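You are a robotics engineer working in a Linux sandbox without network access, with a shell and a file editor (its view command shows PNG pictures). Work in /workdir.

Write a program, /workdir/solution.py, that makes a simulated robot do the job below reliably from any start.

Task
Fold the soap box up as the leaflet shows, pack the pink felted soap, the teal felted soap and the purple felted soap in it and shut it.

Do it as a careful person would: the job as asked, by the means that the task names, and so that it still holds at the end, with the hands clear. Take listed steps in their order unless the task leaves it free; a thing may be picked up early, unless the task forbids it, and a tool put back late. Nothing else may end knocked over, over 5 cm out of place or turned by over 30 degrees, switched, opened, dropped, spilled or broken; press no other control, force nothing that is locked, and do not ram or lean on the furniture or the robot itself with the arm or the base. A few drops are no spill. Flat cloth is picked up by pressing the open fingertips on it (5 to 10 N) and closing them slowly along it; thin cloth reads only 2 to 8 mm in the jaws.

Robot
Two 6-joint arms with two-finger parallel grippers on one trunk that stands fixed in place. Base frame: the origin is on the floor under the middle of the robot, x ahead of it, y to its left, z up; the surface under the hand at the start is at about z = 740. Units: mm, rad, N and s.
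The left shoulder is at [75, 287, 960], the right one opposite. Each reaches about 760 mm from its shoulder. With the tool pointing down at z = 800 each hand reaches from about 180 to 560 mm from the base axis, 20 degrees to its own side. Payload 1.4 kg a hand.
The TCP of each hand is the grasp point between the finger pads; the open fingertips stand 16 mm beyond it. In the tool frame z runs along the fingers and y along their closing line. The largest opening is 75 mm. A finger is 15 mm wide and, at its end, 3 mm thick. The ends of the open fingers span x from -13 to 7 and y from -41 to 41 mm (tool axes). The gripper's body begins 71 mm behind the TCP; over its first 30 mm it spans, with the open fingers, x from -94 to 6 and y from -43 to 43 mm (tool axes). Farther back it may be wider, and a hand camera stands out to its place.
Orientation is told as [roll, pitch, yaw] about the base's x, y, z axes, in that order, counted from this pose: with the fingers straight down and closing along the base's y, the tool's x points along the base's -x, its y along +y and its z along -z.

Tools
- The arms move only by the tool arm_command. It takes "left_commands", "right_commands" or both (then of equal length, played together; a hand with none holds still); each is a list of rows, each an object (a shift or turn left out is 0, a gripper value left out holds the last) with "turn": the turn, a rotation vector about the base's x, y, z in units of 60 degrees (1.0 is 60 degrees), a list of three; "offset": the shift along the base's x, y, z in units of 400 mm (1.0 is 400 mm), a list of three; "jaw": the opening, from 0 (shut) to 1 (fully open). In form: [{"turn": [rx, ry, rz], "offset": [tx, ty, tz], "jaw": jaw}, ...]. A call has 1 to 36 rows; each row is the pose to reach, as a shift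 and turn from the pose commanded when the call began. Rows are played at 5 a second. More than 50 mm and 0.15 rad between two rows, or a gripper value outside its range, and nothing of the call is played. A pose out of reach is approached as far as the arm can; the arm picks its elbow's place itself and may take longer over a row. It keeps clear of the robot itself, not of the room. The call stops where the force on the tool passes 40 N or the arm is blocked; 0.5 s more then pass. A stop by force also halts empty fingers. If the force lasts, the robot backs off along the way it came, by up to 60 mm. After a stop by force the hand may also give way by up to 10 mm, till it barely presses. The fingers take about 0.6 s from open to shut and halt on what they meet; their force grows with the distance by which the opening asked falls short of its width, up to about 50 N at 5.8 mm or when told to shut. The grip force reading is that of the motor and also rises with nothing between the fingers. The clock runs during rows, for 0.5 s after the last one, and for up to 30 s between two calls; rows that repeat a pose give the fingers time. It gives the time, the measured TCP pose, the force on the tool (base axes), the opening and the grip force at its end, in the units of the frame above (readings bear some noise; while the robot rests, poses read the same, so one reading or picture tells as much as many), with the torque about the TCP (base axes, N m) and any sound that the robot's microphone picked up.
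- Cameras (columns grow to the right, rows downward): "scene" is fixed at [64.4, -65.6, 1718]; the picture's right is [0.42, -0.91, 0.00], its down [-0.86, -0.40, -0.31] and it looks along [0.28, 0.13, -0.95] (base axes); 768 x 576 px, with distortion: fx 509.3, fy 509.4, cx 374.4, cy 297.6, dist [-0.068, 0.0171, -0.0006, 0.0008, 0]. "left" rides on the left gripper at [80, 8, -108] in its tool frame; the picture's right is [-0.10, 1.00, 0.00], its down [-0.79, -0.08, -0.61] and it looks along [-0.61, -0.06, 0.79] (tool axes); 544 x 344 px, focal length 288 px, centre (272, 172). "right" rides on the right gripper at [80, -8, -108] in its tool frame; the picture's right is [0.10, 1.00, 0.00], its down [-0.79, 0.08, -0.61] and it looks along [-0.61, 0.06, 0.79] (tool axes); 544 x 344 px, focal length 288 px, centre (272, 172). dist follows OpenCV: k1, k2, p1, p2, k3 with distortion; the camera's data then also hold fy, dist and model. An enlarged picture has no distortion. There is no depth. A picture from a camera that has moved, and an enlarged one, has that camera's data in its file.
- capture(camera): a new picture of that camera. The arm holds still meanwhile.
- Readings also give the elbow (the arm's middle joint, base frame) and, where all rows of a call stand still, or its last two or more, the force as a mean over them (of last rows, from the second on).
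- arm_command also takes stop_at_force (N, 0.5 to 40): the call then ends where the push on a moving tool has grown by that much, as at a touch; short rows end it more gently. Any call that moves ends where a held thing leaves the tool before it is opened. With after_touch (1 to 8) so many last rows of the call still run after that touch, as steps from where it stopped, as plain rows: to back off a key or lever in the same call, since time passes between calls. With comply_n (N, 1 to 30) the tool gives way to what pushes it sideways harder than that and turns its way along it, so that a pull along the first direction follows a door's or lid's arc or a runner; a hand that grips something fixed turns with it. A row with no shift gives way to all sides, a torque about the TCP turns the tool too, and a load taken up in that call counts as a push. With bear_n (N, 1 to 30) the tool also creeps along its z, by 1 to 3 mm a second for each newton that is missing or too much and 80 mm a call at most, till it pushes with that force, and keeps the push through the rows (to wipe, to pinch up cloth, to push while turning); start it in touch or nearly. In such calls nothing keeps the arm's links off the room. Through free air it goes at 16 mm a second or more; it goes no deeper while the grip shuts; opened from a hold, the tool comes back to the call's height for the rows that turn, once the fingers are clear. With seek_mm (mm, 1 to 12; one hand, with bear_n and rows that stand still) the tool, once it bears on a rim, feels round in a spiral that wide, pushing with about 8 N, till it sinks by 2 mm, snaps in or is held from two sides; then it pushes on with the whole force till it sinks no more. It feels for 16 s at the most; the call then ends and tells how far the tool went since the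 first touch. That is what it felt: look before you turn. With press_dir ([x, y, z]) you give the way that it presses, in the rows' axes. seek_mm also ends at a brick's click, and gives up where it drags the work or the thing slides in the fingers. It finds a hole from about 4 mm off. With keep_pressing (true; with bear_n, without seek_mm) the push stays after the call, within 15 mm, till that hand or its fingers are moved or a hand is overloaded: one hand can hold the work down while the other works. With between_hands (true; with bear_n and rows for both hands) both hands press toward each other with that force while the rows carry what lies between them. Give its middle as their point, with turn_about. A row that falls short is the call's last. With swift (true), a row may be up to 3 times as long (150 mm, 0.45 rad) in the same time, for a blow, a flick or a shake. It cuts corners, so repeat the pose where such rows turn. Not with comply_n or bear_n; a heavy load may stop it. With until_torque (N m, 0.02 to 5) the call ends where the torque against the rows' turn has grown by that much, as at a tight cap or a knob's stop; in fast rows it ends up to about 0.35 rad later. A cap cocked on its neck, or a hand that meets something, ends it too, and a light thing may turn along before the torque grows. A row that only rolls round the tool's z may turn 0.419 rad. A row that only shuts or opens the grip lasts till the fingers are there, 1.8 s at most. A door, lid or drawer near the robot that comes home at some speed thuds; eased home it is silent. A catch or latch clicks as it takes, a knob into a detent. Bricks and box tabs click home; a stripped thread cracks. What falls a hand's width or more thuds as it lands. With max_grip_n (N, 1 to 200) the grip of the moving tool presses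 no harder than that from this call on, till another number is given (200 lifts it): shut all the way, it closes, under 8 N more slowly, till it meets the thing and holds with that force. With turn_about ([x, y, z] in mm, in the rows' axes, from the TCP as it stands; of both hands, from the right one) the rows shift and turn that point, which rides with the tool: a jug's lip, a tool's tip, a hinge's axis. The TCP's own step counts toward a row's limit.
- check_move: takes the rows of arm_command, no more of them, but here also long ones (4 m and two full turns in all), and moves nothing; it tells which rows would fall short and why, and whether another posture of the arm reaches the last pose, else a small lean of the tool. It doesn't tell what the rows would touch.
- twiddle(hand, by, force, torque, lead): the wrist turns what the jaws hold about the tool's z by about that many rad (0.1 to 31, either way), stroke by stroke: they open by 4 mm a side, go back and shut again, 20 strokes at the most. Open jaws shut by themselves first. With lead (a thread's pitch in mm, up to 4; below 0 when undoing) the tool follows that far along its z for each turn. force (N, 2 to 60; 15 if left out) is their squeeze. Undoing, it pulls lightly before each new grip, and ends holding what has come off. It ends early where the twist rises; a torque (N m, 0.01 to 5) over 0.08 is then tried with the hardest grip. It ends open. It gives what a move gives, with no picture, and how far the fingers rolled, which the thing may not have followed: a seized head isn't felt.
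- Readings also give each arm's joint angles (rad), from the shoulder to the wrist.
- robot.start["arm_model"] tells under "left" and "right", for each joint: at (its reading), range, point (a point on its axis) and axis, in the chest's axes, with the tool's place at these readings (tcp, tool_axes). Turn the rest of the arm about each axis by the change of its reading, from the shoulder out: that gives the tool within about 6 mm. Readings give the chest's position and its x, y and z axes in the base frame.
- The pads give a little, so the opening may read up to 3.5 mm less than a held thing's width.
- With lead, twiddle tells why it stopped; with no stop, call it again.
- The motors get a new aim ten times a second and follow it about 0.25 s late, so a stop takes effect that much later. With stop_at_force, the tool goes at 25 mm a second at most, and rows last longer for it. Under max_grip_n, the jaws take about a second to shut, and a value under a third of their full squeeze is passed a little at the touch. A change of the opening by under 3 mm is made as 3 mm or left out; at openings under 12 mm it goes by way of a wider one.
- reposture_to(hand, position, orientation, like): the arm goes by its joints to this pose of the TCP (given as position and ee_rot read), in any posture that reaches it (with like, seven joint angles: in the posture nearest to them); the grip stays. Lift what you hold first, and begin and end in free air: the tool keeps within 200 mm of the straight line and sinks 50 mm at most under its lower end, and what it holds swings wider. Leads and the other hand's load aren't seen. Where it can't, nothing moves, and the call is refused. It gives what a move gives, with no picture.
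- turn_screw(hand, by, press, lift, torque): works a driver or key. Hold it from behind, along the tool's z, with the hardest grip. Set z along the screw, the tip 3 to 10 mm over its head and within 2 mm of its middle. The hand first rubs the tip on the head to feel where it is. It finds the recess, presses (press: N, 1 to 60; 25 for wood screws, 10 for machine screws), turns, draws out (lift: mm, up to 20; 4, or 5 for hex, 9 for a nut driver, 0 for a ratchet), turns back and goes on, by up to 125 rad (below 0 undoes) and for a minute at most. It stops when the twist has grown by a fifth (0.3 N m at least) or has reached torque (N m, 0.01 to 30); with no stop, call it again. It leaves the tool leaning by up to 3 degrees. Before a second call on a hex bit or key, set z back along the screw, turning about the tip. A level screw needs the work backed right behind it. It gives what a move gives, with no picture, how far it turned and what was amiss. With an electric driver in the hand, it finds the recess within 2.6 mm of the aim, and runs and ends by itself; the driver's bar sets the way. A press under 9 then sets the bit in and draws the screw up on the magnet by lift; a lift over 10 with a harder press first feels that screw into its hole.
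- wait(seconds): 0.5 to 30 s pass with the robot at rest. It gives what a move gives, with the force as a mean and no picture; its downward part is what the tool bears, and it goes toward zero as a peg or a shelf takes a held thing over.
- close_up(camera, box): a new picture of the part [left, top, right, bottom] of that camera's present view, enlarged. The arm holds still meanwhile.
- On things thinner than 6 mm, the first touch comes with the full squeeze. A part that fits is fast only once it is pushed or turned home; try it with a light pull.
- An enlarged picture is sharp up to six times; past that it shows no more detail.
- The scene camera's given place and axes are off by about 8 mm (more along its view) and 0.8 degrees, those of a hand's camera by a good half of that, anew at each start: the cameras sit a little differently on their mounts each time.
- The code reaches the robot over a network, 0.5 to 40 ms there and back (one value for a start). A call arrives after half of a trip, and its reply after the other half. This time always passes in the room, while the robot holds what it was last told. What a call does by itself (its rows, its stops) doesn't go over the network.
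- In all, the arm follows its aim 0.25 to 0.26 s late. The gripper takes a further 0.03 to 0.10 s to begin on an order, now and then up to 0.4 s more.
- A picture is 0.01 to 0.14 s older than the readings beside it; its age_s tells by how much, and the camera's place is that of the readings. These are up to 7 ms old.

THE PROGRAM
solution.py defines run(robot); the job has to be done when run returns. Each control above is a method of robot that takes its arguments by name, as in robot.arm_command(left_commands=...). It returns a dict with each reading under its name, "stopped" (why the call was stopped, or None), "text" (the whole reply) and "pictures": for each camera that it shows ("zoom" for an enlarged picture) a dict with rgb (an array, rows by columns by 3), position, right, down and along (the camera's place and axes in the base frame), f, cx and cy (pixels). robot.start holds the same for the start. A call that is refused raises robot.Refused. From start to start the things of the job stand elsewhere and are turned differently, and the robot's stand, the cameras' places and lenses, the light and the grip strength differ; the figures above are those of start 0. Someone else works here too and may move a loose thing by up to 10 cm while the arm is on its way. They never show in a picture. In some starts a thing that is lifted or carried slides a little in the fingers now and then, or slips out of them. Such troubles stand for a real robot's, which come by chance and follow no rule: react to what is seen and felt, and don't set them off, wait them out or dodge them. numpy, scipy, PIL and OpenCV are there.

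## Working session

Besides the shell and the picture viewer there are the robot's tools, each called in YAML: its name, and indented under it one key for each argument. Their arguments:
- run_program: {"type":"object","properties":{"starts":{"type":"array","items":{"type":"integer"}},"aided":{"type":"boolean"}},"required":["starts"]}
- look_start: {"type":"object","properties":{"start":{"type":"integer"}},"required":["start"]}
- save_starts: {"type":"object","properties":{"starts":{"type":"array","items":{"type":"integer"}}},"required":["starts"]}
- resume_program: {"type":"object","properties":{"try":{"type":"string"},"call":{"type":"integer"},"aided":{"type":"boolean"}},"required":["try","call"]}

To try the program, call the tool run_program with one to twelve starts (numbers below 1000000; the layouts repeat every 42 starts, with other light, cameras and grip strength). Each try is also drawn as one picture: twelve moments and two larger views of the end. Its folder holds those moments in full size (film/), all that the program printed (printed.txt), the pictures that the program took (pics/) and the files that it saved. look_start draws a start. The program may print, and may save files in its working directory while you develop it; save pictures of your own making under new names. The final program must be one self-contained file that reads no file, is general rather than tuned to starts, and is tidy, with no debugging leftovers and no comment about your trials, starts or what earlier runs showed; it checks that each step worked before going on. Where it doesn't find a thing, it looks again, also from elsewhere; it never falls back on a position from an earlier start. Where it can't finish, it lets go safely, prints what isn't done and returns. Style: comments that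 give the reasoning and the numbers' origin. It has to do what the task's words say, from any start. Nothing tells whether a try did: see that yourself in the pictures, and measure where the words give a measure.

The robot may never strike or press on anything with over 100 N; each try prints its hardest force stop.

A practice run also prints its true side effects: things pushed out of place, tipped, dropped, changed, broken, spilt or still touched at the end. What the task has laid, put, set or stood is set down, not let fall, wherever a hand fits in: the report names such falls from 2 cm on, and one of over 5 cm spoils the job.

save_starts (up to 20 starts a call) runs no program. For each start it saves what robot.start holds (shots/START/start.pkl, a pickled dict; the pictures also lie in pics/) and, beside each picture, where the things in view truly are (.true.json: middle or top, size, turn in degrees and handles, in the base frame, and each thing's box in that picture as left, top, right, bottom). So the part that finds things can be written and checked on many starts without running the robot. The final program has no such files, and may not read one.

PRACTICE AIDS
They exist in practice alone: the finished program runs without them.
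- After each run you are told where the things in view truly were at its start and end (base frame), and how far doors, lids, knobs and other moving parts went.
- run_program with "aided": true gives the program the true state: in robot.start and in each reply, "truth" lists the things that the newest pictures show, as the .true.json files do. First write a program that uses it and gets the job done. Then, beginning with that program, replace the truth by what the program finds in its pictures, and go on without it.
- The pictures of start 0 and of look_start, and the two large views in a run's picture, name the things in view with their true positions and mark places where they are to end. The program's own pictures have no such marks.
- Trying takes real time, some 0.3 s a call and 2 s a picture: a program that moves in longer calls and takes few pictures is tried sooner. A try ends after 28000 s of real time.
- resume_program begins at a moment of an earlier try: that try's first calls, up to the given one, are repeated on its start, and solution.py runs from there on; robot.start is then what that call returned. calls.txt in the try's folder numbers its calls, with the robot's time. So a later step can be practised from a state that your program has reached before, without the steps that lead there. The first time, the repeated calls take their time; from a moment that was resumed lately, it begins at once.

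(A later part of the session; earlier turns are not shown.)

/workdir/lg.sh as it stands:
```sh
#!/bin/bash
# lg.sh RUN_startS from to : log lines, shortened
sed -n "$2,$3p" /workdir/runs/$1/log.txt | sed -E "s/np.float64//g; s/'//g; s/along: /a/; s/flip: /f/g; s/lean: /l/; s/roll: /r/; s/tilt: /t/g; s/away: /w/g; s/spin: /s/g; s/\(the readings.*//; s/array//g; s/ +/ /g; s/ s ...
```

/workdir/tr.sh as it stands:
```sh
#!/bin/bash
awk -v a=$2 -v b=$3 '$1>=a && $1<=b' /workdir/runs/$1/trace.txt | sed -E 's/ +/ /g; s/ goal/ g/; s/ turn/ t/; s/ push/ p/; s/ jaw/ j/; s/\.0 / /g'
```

run_program:
  starts: [7,11,12,18,24,28]
  aided: true

```text
start 7: the program ran to its end; ended at 589 s after 321 calls; force stops 0; side effects: none; picture: runs/094_start7/film.png
truly, at the start (base frame, mm): soap box middle [487.0, 129.0, 741.0], turned 32.0 degrees; pink felted soap middle [469.0, -190.0, 755.0], turned -84.0 degrees; soap box inside top [486.0, 131.0, 743.0], turned 32.0 degrees; teal felted soap middle [554.0, -181.0, 755.0], turned -84.0 degrees; purple felted soap middle [638.0, -172.0, 755.0], turned -84.0 degrees; soap box left back ear middle [336.0, 164.0, 741.0], turned to 0.0 degrees (shut 90.0, open 0.0); soap box left side middle [394.0, 71.0, 741.0], turned to 0.0 degrees (shut 90.0, open 0.0); soap box left lid wing middle [286.0, 261.0, 741.0], turned to 0.0 degrees (shut 90.0, open 0.0); soap box back wall middle [428.0, 223.0, 741.0], turned to -0.0 degrees (shut 90.0, open 0.0); soap box lid middle [373.0, 312.0, 741.0], turned to -0.0 degrees (shut 90.0, open 0.0); soap box left front ear middle [453.0, -24.0, 741.0], turned to -0.0 degrees (shut 90.0, open 0.0); soap box front wall middle [546.0, 36.0, 741.0], turned to -0.0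 degrees (shut 90.0, open 0.0); soap box right back ear middle [522.0, 281.0, 741.0], turned to 0.0 degrees (shut 90.0, open 0.0); soap box wall top middle [560.0, 13.0, 741.0], turned to -0.0 degrees (shut 90.0, open 0.0); soap box lid flap middle [319.0, 397.0, 741.0], turned to 0.0 degrees (shut 90.0, open 0.0); soap box right side middle [580.0, 188.0, 741.0], turned to -0.0 degrees (shut 90.0, open 0.0)
truly, at the end (base frame, mm): soap box middle [417.0, 132.0, 742.0], turned -2.0 degrees; pink felted soap middle [469.0, -190.0, 755.0], turned -84.0 degrees; soap box inside top [417.0, 133.0, 743.0], turned -2.0 degrees; teal felted soap middle [554.0, -181.0, 755.0], turned -84.0 degrees; purple felted soap middle [638.0, -172.0, 755.0], turned -84.0 degrees; soap box left lid wing middle [326.0, 354.0, 742.0], turned to 0.0 degrees (shut 90.0, open 0.0); soap box lid flap middle [430.0, 447.0, 742.0], turned to 0.0 degrees (shut 90.0, open 0.0); soap box left back ear middle [319.0, 240.0, 765.0], turned to -36.2 degrees (shut 90.0, open 0.0); soap box lid middle [426.0, 347.0, 741.0], turned to 0.0 degrees (shut 90.0, open 0.0); soap box back wall middle [422.0, 242.0, 741.0], turned to -0.0 degrees (shut 90.0, open 0.0); soap box right lid wing middle [526.0, 346.0, 742.0], turned to 0.2 degrees (shut 90.0, open 0.0); soap box left side middle [331.0, 135.0, 765.0], turned to 89.4 degrees (shut 90.0, open 0.0)
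truly, parts that move: soap box left back ear turns from 90 (shut) to 0 (open) degrees: 0 at the start, -66.2 to 0 on the way, -36.2 at the end; soap box left side turns from 90 (shut) to 0 (open) degrees: 0 at the start, 0 to 157 on the way, 89.4 at the end; soap box left lid wing turns from 90 (shut) to 0 (open) degrees: 0 at the start, 0 to 0 on the way, 0 at the end; soap box back wall turns from 90 (shut) to 0 (open) degrees: -0 at the start, -0.6 to 0.2 on the way, -0 at the end; soap box lid turns from 90 (shut) to 0 (open) degrees: -0 at the start, -0.1 to 0.1 on the way, 0 at the end; soap box left front ear turns from 90 (shut) to 0 (open) degrees: -0 at the start, -66.3 to -0 on the way, -35.9 at the end; soap box front wall turns from 90 (shut) to 0 (open) degrees: -0 at the start, -0 to 0.4 on the way, 0 at the end; soap box right back ear turns from 90 (shut) to 0 (open) degrees: 0 at the start, -6.6 to 0.1 on the way, -6.6 at the end

start 11: the program ran to its end; ended at 393 s after 206 calls; force stops 1, the hardest at 40 N; side effects: none; picture: runs/094_start11/film.png
truly, at the start (base frame, mm): soap box middle [545.0, 94.0, 741.0], turned 29.0 degrees; pink felted soap middle [507.0, -360.0, 755.0], turned 11.0 degrees; soap box inside top [544.0, 96.0, 743.0], turned 29.0 degrees; teal felted soap middle [492.0, -277.0, 755.0], turned 11.0 degrees; purple felted soap middle [476.0, -193.0, 755.0], turned 11.0 degrees; soap box left back ear middle [396.0, 137.0, 741.0], turned to 0.0 degrees (shut 90.0, open 0.0); soap box left side middle [449.0, 41.0, 741.0], turned to 0.0 degrees (shut 90.0, open 0.0); soap box left lid wing middle [352.0, 237.0, 741.0], turned to 0.0 degrees (shut 90.0, open 0.0); soap box left front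 ear middle [503.0, -57.0, 741.0], turned to -0.0 degrees (shut 90.0, open 0.0); soap box back wall middle [492.0, 191.0, 741.0], turned to -0.0 degrees (shut 90.0, open 0.0); soap box lid middle [441.0, 283.0, 741.0], turned to 0.0 degrees (shut 90.0, open 0.0); soap box front wall middle [598.0, -2.0, 741.0], turned to -0.0 degrees (shut 90.0, open 0.0); soap box wall top middle [611.0, -26.0, 741.0], turned to -0.0 degrees (shut 90.0, open 0.0); soap box lid flap middle [393.0, 371.0, 741.0], turned to 0.0 degrees (shut 90.0, open 0.0); soap box inner wall middle [624.0, -49.0, 741.0], turned to 0.0 degrees (shut 90.0, open 0.0); soap tray middle [492.0, -277.0, 746.0], turned 11.0 degrees
truly, at the end (base frame, mm): soap box middle [466.0, 95.0, 742.0], turned -7.0 degrees; pink felted soap middle [507.0, -360.0, 755.0], turned 11.0 degrees; soap box inside top [466.0, 96.0, 743.0], turned -7.0 degrees; teal felted soap middle [492.0, -277.0, 755.0], turned 11.0 degrees; purple felted soap middle [476.0, -193.0, 755.0], turned 11.0 degrees; soap box left lid wing middle [393.0, 324.0, 742.0], turned to 0.2 degrees (shut 90.0, open 0.0); soap box left back ear middle [387.0, 214.0, 765.0], turned to -11.6 degrees (shut 90.0, open 0.0); soap box lid flap middle [505.0, 408.0, 742.0], turned to 0.0 degrees (shut 90.0, open 0.0); soap box lid middle [493.0, 308.0, 742.0], turned to -0.0 degrees (shut 90.0, open 0.0); soap tray middle [492.0, -277.0, 746.0], turned 11.0 degrees
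truly, parts that move: soap box left back ear turns from 90 (shut) to 0 (open) degrees: 0 at the start, -27.9 to 0 on the way, -11.6 at the end; soap box left side turns from 90 (shut) to 0 (open) degrees: 0 at the start, 0 to 146.7 on the way, 87.4 at the end; soap box left lid wing turns from 90 (shut) to 0 (open) degrees: 0 at the start, 0 to 0.2 on the way, 0.2 at the end; soap box left front ear turns from 90 (shut) to 0 (open) degrees: -0 at the start, -28 to -0 on the way, -11.6 at the end; soap box back wall turns from 90 (shut) to 0 (open) degrees: -0 at the start, -0.6 to 0.1 on the way, 0 at the end; soap box lid turns from 90 (shut) to 0 (open) degrees: 0 at the start, -0.1 to 0.1 on the way, -0 at the end; soap box front wall turns from 90 (shut) to 0 (open) degrees: -0 at the start, -0 to 0.4 on the way, 0.1 at the end; soap box wall top turns from 90 (shut) to 0 (open) degrees: -0 at the start, -0 to -0 on the way, -0 at the end

start 12: the program ran to its end; ended at 993 s after 533 calls; force stops 1, the hardest at 40 N; side effects: none; picture: runs/094_start12/film.png
truly, at the start (base frame, mm): soap box middle [430.0, 87.0, 741.0], turned 3.0 degrees; pink felted soap middle [366.0, -332.0, 755.0], turned 0.0 degrees; soap box inside top [430.0, 89.0, 743.0], turned 3.0 degrees; teal felted soap middle [365.0, -247.0, 755.0], turned 0.0 degrees; purple felted soap middle [365.0, -162.0, 755.0], turned 0.0 degrees; soap box left side middle [320.0, 81.0, 741.0], turned to 0.0 degrees (shut 90.0, open 0.0); soap tray middle [365.0, -247.0, 746.0], turned 0.0 degrees; soap box left back ear middle [315.0, 191.0, 741.0], turned to 0.0 degrees (shut 90.0, open 0.0); soap box left front ear middle [327.0, -31.0, 741.0], turned to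 -0.0 degrees (shut 90.0, open 0.0); soap box back wall middle [424.0, 197.0, 741.0], turned to -0.0 degrees (shut 90.0, open 0.0); soap box front wall middle [436.0, -23.0, 741.0], turned to -0.0 degrees (shut 90.0, open 0.0); soap box wall top middle [438.0, -50.0, 741.0], turned to -0.0 degrees (shut 90.0, open 0.0); soap box inner wall middle [439.0, -76.0, 741.0], turned to 0.0 degrees (shut 90.0, open 0.0); soap box left lid wing middle [318.0, 300.0, 741.0], turned to 0.0 degrees (shut 90.0, open 0.0); soap box right side middle [540.0, 93.0, 741.0], turned to 0.0 degrees (shut 90.0, open 0.0); soap box lid middle [419.0, 302.0, 741.0], turned to 0.0 degrees (shut 90.0, open 0.0)
truly, at the end (base frame, mm): soap box middle [352.0, 142.0, 742.0], turned -11.0 degrees; pink felted soap middle [366.0, -332.0, 755.0], turned 0.0 degrees; soap box inside top [353.0, 144.0, 743.0], turned -11.0 degrees; teal felted soap middle [365.0, -247.0, 755.0], turned 0.0 degrees; purple felted soap middle [365.0, -162.0, 755.0], turned 0.0 degrees; soap box left lid wing middle [295.0, 376.0, 742.0], turned to 0.2 degrees (shut 90.0, open 0.0); soap box left back ear middle [279.0, 267.0, 765.0], turned to -18.8 degrees (shut 90.0, open 0.0); soap box lid flap middle [412.0, 452.0, 742.0], turned to 0.0 degrees (shut 90.0, open 0.0); soap box lid middle [393.0, 354.0, 741.0], turned to 0.0 degrees (shut 90.0, open 0.0); soap box back wall middle [373.0, 251.0, 741.0], turned to -0.0 degrees (shut 90.0, open 0.0); soap box left side middle [267.0, 159.0, 765.0], turned to 88.9 degrees (shut 90.0, open 0.0); soap tray middle [365.0, -247.0, 746.0], turned 0.0 degrees; soap box right lid wing middle [492.0, 338.0, 742.0], turned to 1.1 degrees (shut 90.0, open 0.0); soap box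 right back ear middle [480.0, 230.0, 749.0], turned to 0.8 degrees (shut 90.0, open 0.0)
truly, parts that move: soap box left side turns from 90 (shut) to 0 (open) degrees: 0 at the start, 0 to 150.2 on the way, 88.9 at the end; soap box left back ear turns from 90 (shut) to 0 (open) degrees: 0 at the start, -42.5 to 0.8 on the way, -18.8 at the end; soap box left front ear turns from 90 (shut) to 0 (open) degrees: -0 at the start, -42.5 to 0.7 on the way, -18.8 at the end; soap box back wall turns from 90 (shut) to 0 (open) degrees: -0 at the start, -0.3 to 3.2 on the way, -0 at the end; soap box front wall turns from 90 (shut) to 0 (open) degrees: -0 at the start, -0.1 to 0.9 on the way, 0.1 at the end; soap box wall top turns from 90 (shut) to 0 (open) degrees: -0 at the start, -0.1 to -0 on the way, -0.1 at the end; soap box inner wall turns from 90 (shut) to 0 (open) degrees: 0 at the start, 0 to 0 on the way, -0 at the end; soap box left lid wing turns from 90 (shut) to 0 (open) degrees: 0 at the start, 0 to 0.2 on the way, 0.2 at the end

start 18: the program ran to its end; ended at 1647 s after 851 calls; force stops 0; side effects: none; picture: runs/094_start18/film.png
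truly, at the start (base frame, mm): soap box middle [376.0, 223.0, 741.0], turned 6.0 degrees; pink felted soap middle [392.0, -99.0, 755.0], turned -94.0 degrees; soap box inside top [376.0, 225.0, 743.0], turned 6.0 degrees; teal felted soap middle [477.0, -104.0, 755.0], turned -94.0 degrees; purple felted soap middle [562.0, -109.0, 755.0], turned -94.0 degrees; soap box left side middle [266.0, 212.0, 741.0], turned to 0.0 degrees (shut 90.0, open 0.0); soap box left back ear middle [255.0, 321.0, 741.0], turned to 0.0 degrees (shut 90.0, open 0.0); soap box back wall middle [365.0, 333.0, 741.0], turned to -0.0 degrees (shut 90.0, open 0.0); soap box front wall middle [387.0, 113.0, 741.0], turned to -0.0 degrees (shut 90.0, open 0.0); soap box left front ear middle [278.0, 100.0, 741.0], turned to -0.0 degrees (shut 90.0, open 0.0); soap box wall top middle [390.0, 87.0, 741.0], turned to -0.0 degrees (shut 90.0, open 0.0); soap box right side middle [486.0, 234.0, 741.0], turned to 0.0 degrees (shut 90.0, open 0.0); soap box inner wall middle [393.0, 60.0, 741.0], turned to 0.0 degrees (shut 90.0, open 0.0); soap box right back ear middle [474.0, 343.0, 741.0], turned to 0.0 degrees (shut 90.0, open 0.0); leaflet middle [601.0, 267.0, 888.0], turned -90.0 degrees; soap box right front ear middle [497.0, 122.0, 741.0], turned to -0.0 degrees (shut 90.0, open 0.0)
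truly, at the end (base frame, mm): soap box middle [379.0, 234.0, 742.0], turned -11.0 degrees; pink felted soap middle [392.0, -99.0, 755.0], turned -94.0 degrees; soap box inside top [379.0, 236.0, 743.0], turned -11.0 degrees; teal felted soap middle [477.0, -104.0, 755.0], turned -94.0 degrees; purple felted soap middle [562.0, -109.0, 755.0], turned -94.0 degrees; soap box left lid wing middle [322.0, 467.0, 742.0], turned to 0.1 degrees (shut 90.0, open 0.0); soap box left back ear middle [335.0, 325.0, 765.0], turned to 94.3 degrees (shut 90.0, open 0.0); soap box lid middle [420.0, 445.0, 741.0], turned to -0.0 degrees (shut 90.0, open 0.0); soap box left side middle [294.0, 251.0, 765.0], turned to 88.9 degrees (shut 90.0, open 0.0); soap box back wall middle [400.0, 342.0, 742.0], turned to 0.0 degrees (shut 90.0, open 0.0); soap box lid flap middle [439.0, 544.0, 742.0], turned to 0.0 degrees (shut 90.0, open 0.0); soap box right back ear middle [456.0, 301.0, 767.0], turned to 94.9 degrees (shut 90.0, open 0.0); napkin basket middle [520.0, -410.0, 765.0], turned -90.0 degrees; soap box left front ear middle [307.0, 167.0, 766.0], turned to 96.8 degrees (shut 90.0, open 0.0); soap box right lid wing middle [519.0, 429.0, 742.0], turned to 0.1 degrees (shut 90.0, open 0.0); soap box right side middle [466.0, 217.0, 765.0], turned to 84.9 degrees (shut 90.0, open 0.0)
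truly, parts that move: soap box left side turns from 90 (shut) to 0 (open) degrees: 0 at the start, 0 to 149.2 on the way, 88.9 at the end; soap box left back ear turns from 90 (shut) to 0 (open) degrees: 0 at the start, -38.9 to 162 on the way, 94.3 at the end; soap box back wall turns from 90 (shut) to 0 (open) degrees: -0 at the start, -0.8 to 5.4 on the way, 0 at the end; soap box front wall turns from 90 (shut) to 0 (open) degrees: -0 at the start, -2.1 to 2.5 on the way, 0.8 at the end; soap box left front ear turns from 90 (shut) to 0 (open) degrees: -0 at the start, -38.9 to 164.8 on the way, 96.8 at the end; soap box wall top turns from 90 (shut) to 0 (open) degrees: -0 at the start, -0.2 to 28.8 on the way, 13.6 at the end; soap box right side turns from 90 (shut) to 0 (open) degrees: 0 at the start, 0 to 146.6 on the way, 84.9 at the end; soap box inner wall turns from 90 (shut) to 0 (open) degrees: 0 at the start, -0.1 to 76.1 on the way, 38.6 at the end

start 24: the program ran to its end; ended at 225 s after 123 calls; force stops 0; side effects: none; picture: runs/094_start24/film.png
truly, at the start (base frame, mm): soap box middle [389.0, 152.0, 741.0], turned 15.0 degrees; pink felted soap middle [295.0, -86.0, 755.0], turned 159.0 degrees; soap box inside top [388.0, 154.0, 743.0], turned 15.0 degrees; teal felted soap middle [265.0, -165.0, 755.0], turned 159.0 degrees; purple felted soap middle [235.0, -244.0, 755.0], turned 159.0 degrees; soap box left side middle [282.0, 124.0, 741.0], turned to 0.0 degrees (shut 90.0, open 0.0); soap box left front ear middle [311.0, 15.0, 741.0], turned to -0.0 degrees (shut 90.0, open 0.0); soap box front wall middle [417.0, 45.0, 741.0], turned to -0.0 degrees (shut 90.0, open 0.0); soap box wall top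 middle [424.0, 19.0, 741.0], turned to -0.0 degrees (shut 90.0, open 0.0); soap box left back ear middle [255.0, 230.0, 741.0], turned to 0.0 degrees (shut 90.0, open 0.0); soap box back wall middle [361.0, 259.0, 741.0], turned to -0.0 degrees (shut 90.0, open 0.0); soap box inner wall middle [430.0, -6.0, 741.0], turned to 0.0 degrees (shut 90.0, open 0.0); soap tray middle [265.0, -165.0, 746.0], turned 159.0 degrees; soap box right side middle [495.0, 180.0, 741.0], turned to 0.0 degrees (shut 90.0, open 0.0); soap box right front ear middle [524.0, 71.0, 741.0], turned to -0.0 degrees (shut 90.0, open 0.0); leaflet middle [600.0, 202.0, 888.0], turned -84.0 degrees
truly, at the end (base frame, mm): soap box middle [395.0, 152.0, 742.0], turned 15.0 degrees; pink felted soap middle [295.0, -86.0, 755.0], turned 159.0 degrees; soap box inside top [395.0, 154.0, 743.0], turned 15.0 degrees; teal felted soap middle [265.0, -165.0, 755.0], turned 159.0 degrees; purple felted soap middle [235.0, -244.0, 755.0], turned 159.0 degrees; soap box lid flap middle [314.0, 458.0, 742.0], turned to 0.0 degrees (shut 90.0, open 0.0); soap box left lid wing middle [242.0, 338.0, 742.0], turned to 0.0 degrees (shut 90.0, open 0.0); soap box lid middle [340.0, 361.0, 742.0], turned to -0.0 degrees (shut 90.0, open 0.0); soap box left back ear middle [275.0, 232.0, 765.0], turned to -19.8 degrees (shut 90.0, open 0.0); soap box right lid wing middle [436.0, 389.0, 742.0], turned to 0.1 degrees (shut 90.0, open 0.0); soap box back wall middle [367.0, 259.0, 742.0], turned to 0.0 degrees (shut 90.0, open 0.0); napkin basket middle [520.0, -410.0, 765.0], turned -90.0 degrees; soap tray middle [265.0, -165.0, 746.0], turned 159.0 degrees; soap box right back ear middle [473.0, 287.0, 742.0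], turned to 0.1 degrees (shut 90.0, open 0.0); soap box left side middle [311.0, 130.0, 765.0], turned to 89.1 degrees (shut 90.0, open 0.0)
truly, parts that move: soap box left side turns from 90 (shut) to 0 (open) degrees: 0 at the start, 0 to 149.9 on the way, 89.1 at the end; soap box left front ear turns from 90 (shut) to 0 (open) degrees: -0 at the start, -41.8 to 0.1 on the way, -19.8 at the end; soap box front wall turns from 90 (shut) to 0 (open) degrees: -0 at the start, -0 to 0.2 on the way, 0.1 at the end; soap box wall top turns from 90 (shut) to 0 (open) degrees: -0 at the start, -0 to -0 on the way, -0 at the end; soap box left back ear turns from 90 (shut) to 0 (open) degrees: 0 at the start, -41.8 to 0 on the way, -19.8 at the end; soap box back wall turns from 90 (shut) to 0 (open) degrees: -0 at the start, -0 to 0.1 on the way, 0 at the end; soap box inner wall turns from 90 (shut) to 0 (open) degrees: 0 at the start, 0 to 0 on the way, -0 at the end; soap box right side turns from 90 (shut) to 0 (open) degrees: 0 at the start, 0 to 0.4 on the way, 0.4 at the end

start 28: the program ran to its end; ended at 524 s after 313 calls; force stops 0; side effects: none; picture: runs/094_start28/film.png
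truly, at the start (base frame, mm): soap box middle [393.0, 34.0, 741.0], turned 3.0 degrees; pink felted soap middle [742.0, -239.0, 755.0], turned 96.0 degrees; soap box inside top [393.0, 36.0, 743.0], turned 3.0 degrees; teal felted soap middle [657.0, -248.0, 755.0], turned 96.0 degrees; purple felted soap middle [573.0, -256.0, 755.0], turned 96.0 degrees; soap box left back ear middle [277.0, 138.0, 741.0], turned to 0.0 degrees (shut 90.0, open 0.0); soap box left side middle [283.0, 28.0, 741.0], turned to -0.0 degrees (shut 90.0, open 0.0); soap box back wall middle [387.0, 144.0, 741.0], turned to -0.0 degrees (shut 90.0, open 0.0); soap box left lid wing middle [281.0, 247.0, 741.0], turned to 0.0 degrees (shut 90.0, open 0.0); soap box lid middle [381.0, 249.0, 741.0], turned to 0.0 degrees (shut 90.0, open 0.0); soap box left front ear middle [290.0, -84.0, 741.0], turned to -0.0 degrees (shut 90.0, open 0.0); soap box front wall middle [399.0, -76.0, 741.0], turned to -0.0 degrees (shut 90.0, open 0.0); soap box right back ear middle [497.0, 150.0, 741.0], turned to 0.0 degrees (shut 90.0, open 0.0); soap box right side middle [503.0, 41.0, 741.0], turned to 0.0 degrees (shut 90.0, open 0.0); soap box wall top middle [401.0, -103.0, 741.0], turned to -0.0 degrees (shut 90.0, open 0.0); soap box inner wall middle [402.0, -129.0, 741.0], turned to 0.0 degrees (shut 90.0, open 0.0)
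truly, at the end (base frame, mm): soap box middle [443.0, 41.0, 742.0], turned 5.0 degrees; pink felted soap middle [742.0, -239.0, 755.0], turned 96.0 degrees; soap box inside top [442.0, 42.0, 743.0], turned 5.0 degrees; teal felted soap middle [657.0, -248.0, 755.0], turned 96.0 degrees; purple felted soap middle [573.0, -256.0, 755.0], turned 96.0 degrees; soap box lid flap middle [414.0, 355.0, 742.0], turned to 0.0 degrees (shut 90.0, open 0.0); soap box left lid wing middle [323.0, 249.0, 742.0], turned to 0.0 degrees (shut 90.0, open 0.0); soap box lid middle [423.0, 255.0, 741.0], turned to 0.1 degrees (shut 90.0, open 0.0); soap box left back ear middle [333.0, 141.0, 760.0], turned to -0.0 degrees (shut 90.0, open 0.0)
truly, parts that move: soap box left back ear turns from 90 (shut) to 0 (open) degrees: 0 at the start, 0 to 0 on the way, -0 at the end; soap box left side turns from 90 (shut) to 0 (open) degrees: -0 at the start, -0 to 94 on the way, 53.1 at the end; soap box back wall turns from 90 (shut) to 0 (open) degrees: -0 at the start, -0.2 to 0.2 on the way, -0.1 at the end; soap box left lid wing turns from 90 (shut) to 0 (open) degrees: 0 at the start, 0 to 0 on the way, 0 at the end; soap box lid turns from 90 (shut) to 0 (open) degrees: 0 at the start, -0.1 to 0.1 on the way, 0.1 at the end; soap box left front ear turns from 90 (shut) to 0 (open) degrees: -0 at the start, -0 to -0 on the way, 0 at the end; soap box front wall turns from 90 (shut) to 0 (open) degrees: -0 at the start, -0 to 0.1 on the way, 0.1 at the end; soap box right back ear turns from 90 (shut) to 0 (open) degrees: 0 at the start, 0 to 0.1 on the way, 0 at the end
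```

```bash
cd /workdir; ./lg.sh 094_start24 1 50 150; echo; ./lg.sh 094_start28 1 60 140
```

```text
STEP 0 finding the blank
 edge 196.0 0.7 [552. 200.] 6
6 394 147 14 0.91 | (389 152 15) 
 calibrate left 82.4 [ 0.2 -0.2 -0.4 -0.9 0.7 -2.8] [-5.6 -3.3 -2.2] [391. 148.7] False
 calibrate left 93.3 [ 0.2 -0.2 -0.3 -0.9 0.1 -2.5] [-5.2 -1.6 -2.9] [389.3 150.1] False
 calibrate left 85.3 [-0.2 -0.3 -0.9 0.1 -0. -3.2] [-4.6 -4.2 -7.1] [390.2 149.7] False
 calibrate right 92.0 [ 0. 0. -0.4 -2. -0.3 1.2] [-11.1 -2.3 -5.3] [390. 150.5] False
 calibrate right 92.8 [-0. -0.4 -0.9 -1.3 -0.3 1.1] [-11.3 -1.5 -9.4] [389.7 150. ] False
 calibrate right 84.9 [ 0. 0.1 0.1 -2.9 -0.1 1.3] [-11.7 -2.2 -0.1] [389.5 150.8] False
 edge 192.0 0.7 [548. 196.] 6
KEEP s0 call 22 cpu 5
STEP 1 the side walls
P near 37.7 left {a0, f-1, l0, r35}
25 390 150 14 0.79 | (389 152 15) 
R near l -1 0 8 11N,8,7 8N,8,7 8N,7,6 8N,6,4
49 389 148 14 near=20 0.80 | (389 151 15) near=20
P near 37.7 left {a0, f-1, l0, r35}
R near l -1 0 7 7N,7,3 9N,4,0 11N,3,-3 10N,3,-4
73 393 150 15 near=32 0.83 | (393 152 15) near=33
P near 21.2 left {a0, f-1, l0, r35}
 TEXT 80 [stopped in row 7 (left hand): the held thing left the tool]
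92 394 150 14 near=72 0.87 | (394 152 15) near=72
94 394 151 14 0.98 | (394 152 15) 
room 0 0 8.8 None
P near 13.5 left {a0, f-1, l0, r35}
98 394 150 14 0.86 | (394 152 15) 
108 flat [41.1 8.2] [24. 20.2] (395 152 15) near=150 NFE=-42 NBE=-42
114 395 151 15 near=90 NFE=-19 NBE=-20 0.89 | (395 152 15) near=89 NFE=-20 NBE=-20
116 394 151 15 0.99 | (395 152 15) 
room 0 -33.6 10.6 None
P far -32.9 left {a60, f-1, l0, r35}
MISHAP 117 the arms have no room for the far
118 394 151 14 0.98 | (395 152 15) 
119 394 151 15 0.99 | (395 152 15) 
room 0 -33.1 10.7 None
P far -32.9 left {a60, f-1, l0, r35}
MISHAP 120 the arms have no room for the far
121 394 151 15 0.98 | (395 152 15) 
122 394 151 15 0.99 | (395 152 15) 
room 0 -33.1 10.7 None
P far -33.1 left {a60, f-1, l0, r35}
MISHAP 123 the arms have no room for the far
GIVEUP the arms have no room for the far

STEP 0 finding the blank
 edge 492.0 0.7 [700. 112.] 0
6 385 35 3 0.99 | (393 34 3) 
 calibrate left 85.4 [-0.1 0.1 0.3 1. -0.6 2.3] [5.5 3.3 1.8] [389.4 32.3] False
 calibrate left 82.4 [-0. -0. 0.7 0.9 -0.5 2.9] [7.2 3. 0.3] [388.5 37.5] False
 calibrate left 88.9 [-0. -0.2 1.3 0.5 -0.6 2.7] [8.3 3.5 3.2] [389. 36.9] False
 calibrate right 87.5 [ 0.1 0.6 -0.2 0.5 -1.9 2.7] [ 0.5 -7.7 1.9] [392. 36.3] False
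 calibrate right 79.6 [-0.4 0.6 -0.4 0.8 -2.7 2.1] [ 2. -5.8 2.1] [391. 34.6] False
 calibrate right 85.4 [-0.3 0.1 -1. 1.8 -2.7 2.2] [ 1.8 -6.5 -5.2] [390.9 35.4] False
 edge 492.0 0.8 [700. 112.] 0
KEEP s0 call 22 cpu 4
STEP 1 the side walls
23 390 35 3 0.99 | (393 34 3) 
room 0 -205.5 22 None
P near 34.6 left {a0, f-1, l0, r35}
27 391 35 3 0.98 | (393 34 3) 
R near l -1 0 12 12N,14,12 9N,13,11 8N,14,10 8N,13,7
51 393 34 3 near=-3 0.98 | (395 34 3) near=22
53 393 35 3 !near=-3 0.99 | (395 34 3) 
room 0 -204.0 22 None
P near 33.9 left {a0, f-1, l0, r35}
57 393 35 3 !near=-3 0.98 | (395 34 3) 
R near l -1 0 6 8N,11,3 9N,9,0 8N,8,-2 14N,3,-9
81 400 33 4 near=-6 0.97 | (402 33 3) near=36
83 400 34 4 !near=-6 0.98 | (402 33 3) 
room 0 -197.6 22 None
P near 27.6 left {a0, f-1, l0, r35}
87 401 33 4 !near=-6 0.97 | (402 33 3) 
R near l -1 0 -4 9N,13,-33
105 415 36 4 near=-9 0.96 | (416 36 4) near=46
107 415 36 4 !near=-9 0.98 | (416 36 4) 
room 0 -186.1 22 None
P near 16.6 left {a0, f-1, l0, r35}
111 415 36 4 !near=-9 0.97 | (416 36 4) 
R near l -1 0 11 7N,13,-32
128 426 37 5 near=-12 0.96 | (427 37 5) near=50
MISHAP 128 the near panel does not come off the table
133 426 37 5 !near=-12 0.99 | (427 37 5) 
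134 426 37 5 !near=-12 0.99 | (427 37 5) 
room 0 -176.6 22 None
P near 24.1 left {a30, f-1, l0, r35}
138 427 37 5 !near=-12 0.95 | (427 37 5) 
R near l -1 0 13 10N,6,-32
156 437 40 6 near=-15 0.95 | (439 39 5) near=52
158 438 40 6 !near=-15 0.99 | (439 39 5) 
room 0 -168.4 22 None
P near 15.9 left {a30, f-1, l0, r35}
162 438 41 6 !near=-15 0.95 | (439 39 5) 
R near l -1 0 -38
178 438 41 6 near=-18 0.94 | (439 40 5) 
180 438 41 6 !near=-18 0.99 | (439 40 5) 
room 0 -167.8 22 None
P near 16.6 left {a30, f-1, l0, r35}
184 438 41 6 !near=-18 0.96 | (439 40 5) 
R near l -1 0 -39
200 437 41 5 near=-21 0.94 | (438 40 5) 
202 437 41 5 !near=-21 0.99 | (438 40 5) 
room 0 -167.7 22 None
P near 17.5 left {a30, f-1, l0, r35}
206 437 40 5 !near=-21 0.96 | (438 40 5) 
```

```bash
cd /workdir; for s in 24 28; do ls runs/094_start$s/pics | grep scene.png | tr '\n' ' '; done; python3 - <<'E'
import cv2,numpy as np,glob
a=[cv2.imread(sorted(glob.glob(f'/workdir/runs/094_start{s}/pics/*scene.png'))[k]) for s,k in ((24,-1),(28,1))]
cv2.imwrite('/workdir/o.png',np.hstack(a))
E
```

```text
000_scene.png 006_scene.png 028_scene.png 118_scene.png 144_scene.png 147_scene.png 150_scene.png 000_scene.png 006_scene.png 029_scene.png 031_scene.png 069_scene.png 106_scene.png 133_scene.png 163_scene.png 189_scene.png 213_scene.png 236_scene.png 259_scene.png 282_scene.png 304_scene.png 327_scene.png 
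```

View /workdir/o.png

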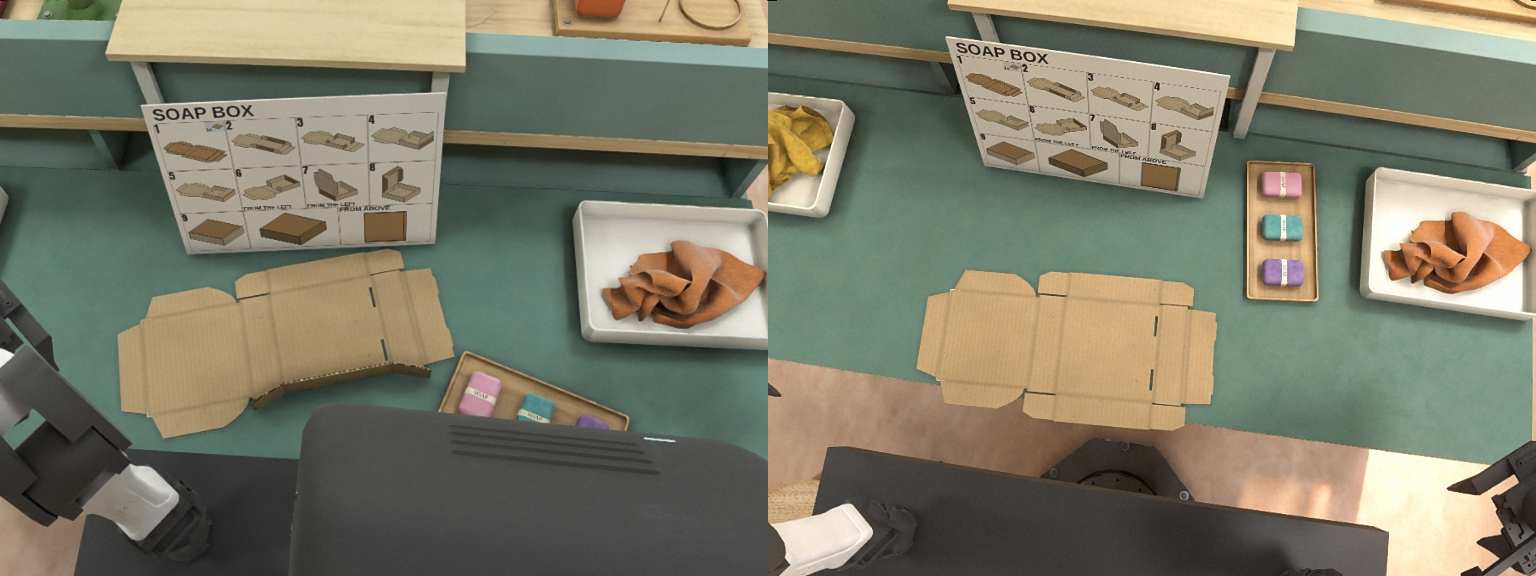

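```bash
cd /workdir; ./lg.sh 094_start11 12 70 130; echo; ./lg.sh 094_start7 10 200 120 | grep -v '^[0-9]* [0-9]* [0-9]* -*[0-9]* 0\.[89]. | ([-0-9 ]*) $'
```

```text
STEP 1 the side walls
P near 18.1 left {a60, f-1, l0, r20}
25 547 95 29 0.93 | (545 94 29) 
R near l -1 0 9 9N,8,8 10N,8,8 8N,5,7 9N,7,7
49 546 94 29 near=13 0.95 | (546 94 29) near=12
P near 18.4 left {a60, f-1, l0, r20}
 TEXT 63 [stopped in row 4 (left hand): the force on the tool passed its limit at 40 N 
MISHAP 65 a move was cut short
70 550 95 28 near=13 0.98 | (548 94 28) 
P near 14.3 left {a60, f-1, l0, r20}
73 550 95 28 0.94 | (548 94 28) near=15
R near l -1 0 10 10N,8,8 10N,6,5 9N,1,3 10N,2,3
97 557 96 28 near=21 0.95 | (556 96 28) near=22
P near 45.0 left {a60, f-1, l7, r20}
R near l -1 7 9 9N,9,7 10N,9,5 9N,5,3 8N,5,3
121 563 97 29 near=25 0.97 | (562 98 29) near=26
P near 37.7 left {a60, f-1, l7, r20}
R near l -1 7 9 10N,9,7 10N,8,5 7N,4,3 8N,5,3
141 570 101 29 near=29 0.94 | (570 102 29) near=31
P near 21.1 left {a60, f-1, l28, r35}
144 571 101 29 0.94 | (570 102 29) 
 TEXT 151 [stopped in row 7 (left hand): the held thing left the tool]
163 573 99 29 near=71 0.96 | (572 101 29) near=72
165 572 101 29 0.98 | (572 101 29) 
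room 12 29.6 12.6 (([460., 95.]), -8.0)
plan moving the box 59.8 left {a0, f-1, l15, r35}
169 572 101 29 0.97 | (572 101 29) 
180 463 94 -8 near=72 0.98 | (462 95 -8) 
P near 16.2 right {a-60, f1, l-28, r35}
183 464 96 -8 0.97 | (462 95 -8) 
194 flat [44.1 10.4] [26. 22.6] (465 95 -7) NBE=-28 near=147 NFE=-28
200 466 96 -7 near=88 NFE=-21 NBE=-11 0.97 | (466 95 -7) NBE=-12 near=87 NFE=-12
202 467 94 -7 !NFE=-21 0.94 | (466 95 -7) 
room 41 -1000 22 None
P far -1000 None None
MISHAP 203 the arms have no room for the far
204 467 94 -7 !NFE=-21 0.94 | (466 95 -7) 
205 467 94 -7 !NFE=-21 0.94 | (466 95 -7) 
room 41 -1000 22 None
P far -1000 None None
MISHAP 206 the arms have no room for the far
GIVEUP the arms have no room for the far

 edge 340.0 0.8 [756. 156.] -4
KEEP s0 call 22 cpu 5
STEP 1 the side walls
room 0 -56.6 22 None
P near 13.4 left {a30, f-1, l0, r35}
R near l -1 0 9 10N,8,8 8N,8,8 7N,8,7 8N,7,5
51 488 125 32 near=19 0.95 | (488 130 32) near=20
room 0 -56.2 22 None
P near 14.8 left {a30, f-1, l0, r35}
R near l -1 0 8 8N,8,7 11N,8,6 8N,7,4 8N,4,-0
77 493 127 32 near=34 0.93 | (494 132 32) near=35
room 0 -52.3 22 None
P near 23.0 left {a0, f-1, l15, r35}
 TEXT 90 [stopped in row 7 (left hand): the held thing left the tool]
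102 494 127 32 near=71 0.91 | (495 132 32) near=72
room 1 14.5 22 (([445., 125.]), 0.0)
plan moving the box 60.3 left {a0, f-1, l0, r35}
122 447 125 0 near=71 0.97 | (447 129 0) 
P near 14.5 left {a0, f1, l15, r35}
135 flat [40.7 8.4] [23.7 20.4] (455 129 1) NBE=-19 near=143 NFE=-19
141 455 125 1 near=84 NFE=-5 NBE=-5 0.92 | (455 129 1) NBE=-6 near=85 NFE=-6
P near 14.5 left {a0, f1, l15, r35}
151 flat [43.2 7.8] [28.1 18.5] (456 129 1) NBE=-66 near=157 NFE=-66
157 458 124 1 near=87 NFE=-33 NBE=-34 0.86 | (458 128 1) NBE=-36 near=94 NFE=-36
P far 2.8 left {a60, f-1, l-7, r35}
160 457 126 1 !near=87 0.91 | (458 128 1) 
R far l -1 -7 6 12N,4,5 10N,3,5 10N,-0,2 8N,-0,-0
184 454 125 2 far=20 !near=87 0.91 | (454 129 2) far=19
P far 14.0 left {a60, f-1, l-7, r35}
R far l -1 -7 8 10N,7,7 9N,4,4 8N,3,2 7N,3,-2
208 454 123 2 far=34 !near=87 0.92 | (454 128 2) far=33
P far 21.1 left {a30, f1, l-28, r35}
211 454 122 2 !near=87 0.91 | (454 128 2) 
 TEXT 218 [stopped in row 7 (left hand): the held thing left the tool]
230 448 123 2 far=71 !near=87 0.91 | (448 129 2) far=71
P far 14.5 left {a0, f-1, l-15, r35}
233 449 125 2 !near=87 0.92 | (448 129 2) 
 TEXT 241 [stopped in row 20 (left hand): the arm was blocked (hand on something outside)]
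MISHAP 243 a move was cut short
248 420 129 -2 far=78 FFE=-1 FBE=-1 !near=87 0.92 | (421 132 -2) 
249 420 128 -2 !near=87 !far=78 0.93 | (421 132 -2) 
room 1 14.5 22 (([445., 125.]), 0.0)
plan moving the box 18.9 left {a0, f1, l0, r35}
253 419 128 -2 !near=87 0.89 | (421 132 -2) far=78
265 444 126 -0 near=87 0.97 | (446 129 0) 
P far 14.5 left {a0, f-1, l-15, r35}
268 446 125 -0 0.96 | (446 129 0) near=90
 TEXT 276 [stopped in row 20 (left hand): the arm was blocked (hand on something outside)]
MISHAP 278 a move was cut short
283 411 127 -2 far=82 FFE=-5 FBE=-5 0.96 | (413 131 -2) 
room 1 14.5 22 (([445., 125.]), 0.0)
plan moving the box 18.7 left {a0, f1, l0, r35}
288 411 127 -2 0.90 | (413 131 -2) FBE=-5 far=82 FFE=-5
304 446 126 0 near=87 0.97 | (448 129 0) 
P far 14.5 left {a0, f-1, l-15, r35}
 TEXT 315 [stopped in row 20 (left hand): the arm was blocked (hand on something outside)]
MISHAP 317 a move was cut short
GIVEUP a move was cut short
```

```bash
cd /workdir; ./tr.sh 094_start7 234 245; sed -n '239,244p' runs/094_start7/calls.txt; ./tr.sh 094_start7 126 137;  ./tr.sh 094_start11 54 66; ./lg.sh 094_start12 10 200 110 | grep -v '^[0-9]* [0-9]* [0-9]* -*[0-9]* 0\.[89]. | ([-0-9 ]*) $' | head -60
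```

```text
234 flatten l g 36.5 -0 9 off -1.4 2.3 -1.2 t 0.3 0.1 0.4 F 0 0 0 p 0.1 -0.4 0.1 j 75/74.6 0N |2|
239 flatten l g 36.5 -0 2.5 off -1.2 0.3 -0.2 t 0.3 -0.5 -0.1 F 0 0 -24 p 0.3 -0.1 -24.3 j 75/74.2 0N |25|
240 flatten l g 36.5 -0 4 off 0.3 1.1 1.3 t 0.2 -0.4 0.1 F -1 -0 -24 p -0.1 -0.8 -25.3 j 75/73.3 0N |21|
244 back_off l g 62.1 -6.8 25.9 off 0.8 2 0.1 t -0 -0.1 0.1 F 0 0 0 p 0.3 -0.5 -0.4 j 20/20.8 0N |2|
245 draw_out l g 62.1 -6.8 25.9 off 2.6 1.3 2.1 t 0.1 -0.6 0.2 F 0 0 0 p 0.1 -0.4 -0.5 j 37/36.6 0N |1|
239 462.1 s arm_command
240 464.5 s arm_command
241 469.5 s arm_command
242 470.3 s reposture_to
243 471.1 s reposture_to
244 471.8 s arm_command
126 flatten l g -36.8 -0 9 off -2 1 -0.1 t 0.1 0.2 -0.1 F 0 0 0 p 0.4 -0.4 -0.6 j 75/74.6 0N |1|
131 flatten l g -36.8 -0 2.5 off -3.6 1.2 -3 t 0.3 0.7 0.3 F 0 0 -24 p -0.1 0.3 -23 j 75/74.2 0N |24|
132 flatten l g -36.8 -0 4 off -1 3 1.5 t 0.8 0.3 -0.3 F 1 0 -24 p 0.8 -0.5 -24.8 j 75/73.3 0N |25|
133 flatten l g -36.8 -0 4 off -10.9 4.6 2.9 t 0.9 3.2 -0.1 F 4 0 -24 p 4.2 -0.3 -24.7 j 20/21.1 5N |26|
136 flatten l g -36.8 -0 4 off -6 1.9 -0.6 t 0.8 1.3 0.2 F 0.6 0 -14.4 p 1 -0.1 -14.3 j 69/67.7 0N |13|
137 flatten l g -36.8 -0 5 off -2.6 -3.3 -0.8 t -1.1 0.8 0.4 F 0 0 0 p 0.2 1 0.8 j 75/73.3 0N |5|
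55 prise l g -91.8 60 1.4 off 0.3 -1.3 2 t -0.4 -0.1 0 F 0 0 -4 p 0.1 0.1 -4.7 j 68/68.8 0N |7|
56 prise l g -91.8 60 1.4 off -0.5 -1 2 t -0.5 0.4 0.4 F 0 0 -4 p 0.2 0.1 -4.8 j 60/59.9 0N |7|
57 prise l g -87.5 60 1.9 off -0.3 -0.1 3.8 t -0.6 0.5 0.3 F 3 0 -22 p 3.2 -0.3 -23.5 j 60/59.9 0N |25|
58 prise l g -87.5 60 1.9 off 0.6 -0.3 4.3 t -0.7 0.2 0.2 F 3 0 -22 p 3.2 -0.3 -23.6 j 0/54.1 9N |26|
59 prise l g -79.3 60 2.8 off 1.4 0.1 4.4 t 0.5 -0.6 0.1 F 3 0 -22 p 3.1 0 -23.3 j 0/51.4 10N |25|
61 prise l g -79.3 60 3.1 off 1.2 0.1 4.8 t 0.3 -1 0 F 3 0 -22 p 3.2 -0 -23.5 j 0/50.9 8N |25|
66 back_off l g -111.5 64.5 19.2 off -0.3 -0.9 0.1 t -0.2 -0.1 -0.3 F 0 0 0 p 0 0.1 -0 j 0/43.8 0N |2|
 edge 248.0 0.8 [660. 104.] -2
KEEP s0 call 22 cpu 5
STEP 1 the side walls
P near 37.7 left {a0, f-1, l0, r35}
R near l -1 0 9 12N,9,8 8N,10,8 44N,8,-47
45 435 84 3 near=7 0.95 | (434 87 3) near=7
P near 37.7 left {a0, f-1, l0, r35}
R near l -1 0 6 9N,6,3 7N,7,3 8N,7,0 11N,11,-4
69 438 83 3 near=20 0.95 | (436 86 3) near=19
P near 37.7 left {a0, f-1, l0, r35}
 TEXT 80 [stopped in row 3 (left hand): the force on the tool passed its limit at 40 N 
MISHAP 82 a move was cut short
87 439 86 3 near=17 0.99 | (437 89 3) 
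P near 37.7 left {a0, f-1, l0, r35}
R near l -1 0 5 7N,1,-2 7N,2,-3 7N,5,-3 10N,11,-4
114 440 84 3 near=29 0.95 | (438 87 3) near=30
P near 21.2 left {a0, f-1, l0, r35}
 TEXT 121 [stopped in row 7 (left hand): the held thing left the tool]
133 436 79 2 near=69 0.93 | (434 82 2) near=70
room 1 32.3 9.6 (([385., 125.]), -4.0)
plan moving the box 82.3 left {a0, f-1, l0, r35}
152 384 124 -5 near=70 0.98 | (382 126 -5) 
P near 32.3 left {a0, f-1, l0, r35}
164 flat [44.4 0.4] [27.3 11.7] (384 125 -4) near=141 NBE=-14 NFE=-14
170 386 123 -4 near=83 NFE=1 NBE=-7 0.93 | (385 125 -4) near=84 NBE=1 NFE=1
P near 32.3 left {a0, f-1, l0, r35}
180 flat [50.1 0.5] [34.1 11.1] (388 124 -4) near=150 NBE=-42 NFE=-42
186 389 123 -4 near=90 NFE=-18 NBE=-8 0.97 | (388 124 -4) near=89 NBE=-19 NFE=-19
P far 37.7 left {a0, f1, l0, r35}
189 390 123 -4 !NBE=-8 0.93 | (388 124 -4) 
R far l 1 0 -10 0N,-7,-46
206 383 124 -5 far=0 !NBE=-8 0.94 | (380 126 -5) 
P far 37.7 left {a0, f1, l0, r35}
R far l 1 0 13 8N,15,12 9N,15,9 38N,12,-47
228 373 125 -6 far=6 !NBE=-8 0.92 | (372 127 -6) far=7
P far 37.7 left {a0, f1, l0, r35}
R far l 1 0 13 9N,12,9 11N,13,6 14N,13,-3 8N,22,-4
 TEXT 246 [stopped in row 7 (left hand): the held thing left the tool]
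255 347 134 -8 far=14 !NBE=-8 0.93 | (348 134 -8) far=13
257 346 134 -8 !NBE=-8 0.94 | (348 134 -8) 
room 1 37.7 22 (([385., 125.]), -4.0)
plan moving the box 38.5 left {a0, f-1, l0, r35}
261 341 133 -8 !NBE=-8 0.91 | (348 134 -8) 
271 385 123 -4 near=90 !NBE=-8 0.94 | (384 124 -4) 
P far 37.7 left {a0, f1, l0, r35}
274 386 122 -4 !NBE=-8 0.93 | (384 124 -4) 
R far l 1 0 -5 12N,-7,-46
289 382 124 -5 far=9 !NBE=-8 0.92 | (381 125 -5) far=10
P far 37.7 left {a0, f1, l0, r35}
R far l 1 0 2 26N,-1,-46
304 375 125 -6 far=6 !NBE=-8 0.93 | (375 126 -6) far=7
P far 37.7 left {a0, f1, l0, r35}
R far l 1 0 13 10N,14,12 6N,16,11 7N,17,9 9N,24,-3
328 348 132 -7 far=18 !NBE=-8 0.91 | (349 132 -7) far=17
330 346 132 -7 !NBE=-8 0.93 | (349 132 -7) 
room 1 37.7 22 (([385., 125.]), -4.0)
plan moving the box 40.3 left {a0, f-1, l0, r35}
334 342 132 -7 !NBE=-8 0.88 | (349 132 -7) 
345 382 124 -4 near=90 !NBE=-8 0.94 | (383 125 -4) 
P far 37.7 left {a0, f1, l0, r35}
```

```bash
cd /workdir; grep calibrate runs/094_start12/log.txt | sed -n 3p; ./tr.sh 094_start12 190 200 | cut -c1-110; ./tr.sh 094_start12 229 247| cut -c1-110;  ./tr.sh 094_start12 26 40| cut -c1-110; ./lg.sh 094_start12 70 200 110 | grep -E 'flat|MISH|TEXT|^R|GIVE'
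```

```text
 calibrate left 93.6 [-0.5  1.  -3.6  9.9  1.5 -1.6] [ 23.9  -8.5 -16.4] [439.8  84. ] False
190 prise l g 71.5 0 9 off -2.8 1.2 -0.7 t 0.1 0.7 0.1 F 0 0 0 p 0.3 -0.1 0.2 j 69/67.8 0N |3|
194 prise l g 92.2 0 1.4 off 0 -0.7 -0.3 t -0.1 -0 -0 F 0 0 -4 p 0 0.1 -3.9 j 69/67.6 0N |6|
195 prise l g 92.2 0 1.4 off 2.1 -1.5 -0.6 t -0.3 -0.5 -0 F 0 0 -4 p -0.2 0.1 -3.7 j 61/60.8 0N |6|
196 prise l g 87.7 -0 1.9 off 3.1 -5.6 -2.3 t -0.3 -1.4 0.1 F -3 0 -22 p -2.9 0.6 -21.3 j 61/60.6 0N |23|
197 prise l g 87.7 -0 1.9 off 10.9 -4.8 -4.9 t -0.1 -3 0.1 F -3 0 -22 p -3.4 0.2 -20 j 0/37.2 7N |22|
198 prise l g 83.5 0 2.8 off 0.7 -6.7 -7.7 t -1.6 -0.4 -0.3 F -3 0 -22 p -3.5 0.5 -19 j 0/16 0N |17|
200 prise l g 75.9 -7 -6.1 off 1.6 1.8 4.2 t 0.3 -0.3 0 F 0 0 0 p 0.1 -0.3 -1.5 j 0/0 44N |4|
229 prise l g 71.5 0 9 off -0.8 -1.9 1 t -0.3 -0.1 -0 F 0 0 0 p 0.1 0.3 -0.4 j 69/69 0N |2|
234 prise l g 92.1 0 1.4 off -1.7 -1.8 -3.4 t -0.4 0.1 -0.2 F 0 0 -4 p 0.1 0.2 -2.9 j 69/68.8 0N |5|
235 prise l g 92.1 0 1.4 off 0.5 -1.9 -3.2 t -0.6 -0.3 0 F 0 0 -4 p -0.1 0.2 -2.9 j 61/61 1N |5|
236 prise l g 87.6 -0 1.9 off 0.8 -5.1 -5.7 t -0.5 -0.4 -0.2 F -3 -0 -22 p -3 0.5 -20.1 j 61/60.8 0N |21|
237 prise l g 87.6 -0 1.9 off 1.5 -5.4 -5.3 t -0.6 -0.6 -0.2 F -3 -0 -22 p -3 0.5 -20.2 j 0/60 11N |22|
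238 prise l g 74.3 -0 2.8 off -1.7 -6.3 -7.1 t -1.7 0.2 -0.6 F -3 -0 -22 p -3.2 0.5 -19.3 j 0/55.6 9N |18|
240 prise l g 74.3 -0 3.1 off -4.5 -7.5 -9.4 t -2 1.1 -0.7 F -3 -0 -22 p -3.5 0.8 -18.3 j 0/53.2 12N |18|
242 prise l g 74.3 -0 3.4 off -7.8 -9.7 -11.5 t -2.7 2.1 -1.2 F -3 -0 -22 p -3.9 1.1 -17.6 j 0/48.8 3N |15|
244 prise l g 74.3 -0 3.9 off -16.7 -10.6 -15.5 t -3.3 4.6 -1.7 F -3 -0 -22 p -3 1.8 -18.5 j 0/42.4 8N |18|
26 prise l g -71.5 -0 9 off -2 1.2 -1.8 t -0.1 0.3 -0.2 F 0 0 0 p 0 -0.1 0.8 j 69/69 0N |3|
29 prise l g -92.2 -0 1.4 off -3.3 0 -5 t -0.1 0.5 0.1 F 0 0 -4 p -0.1 0.1 -1.3 j 69/68.8 0N |6|
30 prise l g -92.2 -0 1.4 off -2.8 -0.6 -5.1 t -0.3 0.4 0.1 F 0 0 -4 p -0.2 0.2 -1.2 j 61/60.8 0N |6|
31 prise l g -87.7 -0 1.9 off -1.2 0.1 -6.6 t -0.4 0.3 0.2 F 3 -0 -22 p 2.2 -0.1 -18.3 j 61/60.8 0N |21|
32 prise l g -87.7 -0 1.9 off -0.1 -0.6 -6.5 t -0.5 0 0.1 F 3 -0 -22 p 2.1 -0.1 -18.1 j 0/55.6 14N |20|
33 prise l g -78.9 -0 2.8 off 1 2.9 -6.1 t 1.1 -0.4 -0 F 3 -0 -22 p 2.4 -0.3 -18.7 j 0/55.2 11N |22|
35 prise l g -78.9 -0 3.1 off 2.9 4.2 -6.1 t 1.4 -0.8 -0.1 F 3 -0 -22 p 2.4 -0.5 -18.9 j 0/54.8 9N |21|
37 prise l g -78.9 -0 3.4 off 18.4 2 -11.6 t 0.1 -3.8 -1.4 F 3 -0 -22 p 1.7 -1.3 -17.3 j 0/19.8 0N |20|
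39 prise l g -52.2 -2 -10.6 off -0.1 1.9 3.7 t 0.2 0.2 0.4 F 0 0 0 p -0 -0.2 -1.5 j 0/0 44N |2|
40 prise l g -52.2 -2 -10.6 off -16.2 5.1 11.5 t 1.8 3.4 0.9 F 0 0 0 p 1.9 0.2 -4.7 j 61/60.8 0N |4|
R far l 1 0 -8 0N,-10,-45
MISHAP 366 the far panel does not come off the table
R far l 1 0 -7 25N,-8,-46
R far l 1 0 2 43N,-3,-47
R far l 1 0 12 11N,11,9 7N,13,8 11N,15,-3 7N,23,-4
 TEXT 426 [stopped in row 7 (left hand): the held thing left the tool]
R far l 1 0 -7 44N,-9,-46
R far l 1 0 12 16N,2,-3 14N,5,-3 8N,15,-5 8N,25,-8
MISHAP 529 the fingers have missed the card
GIVEUP the fingers have missed the card
```

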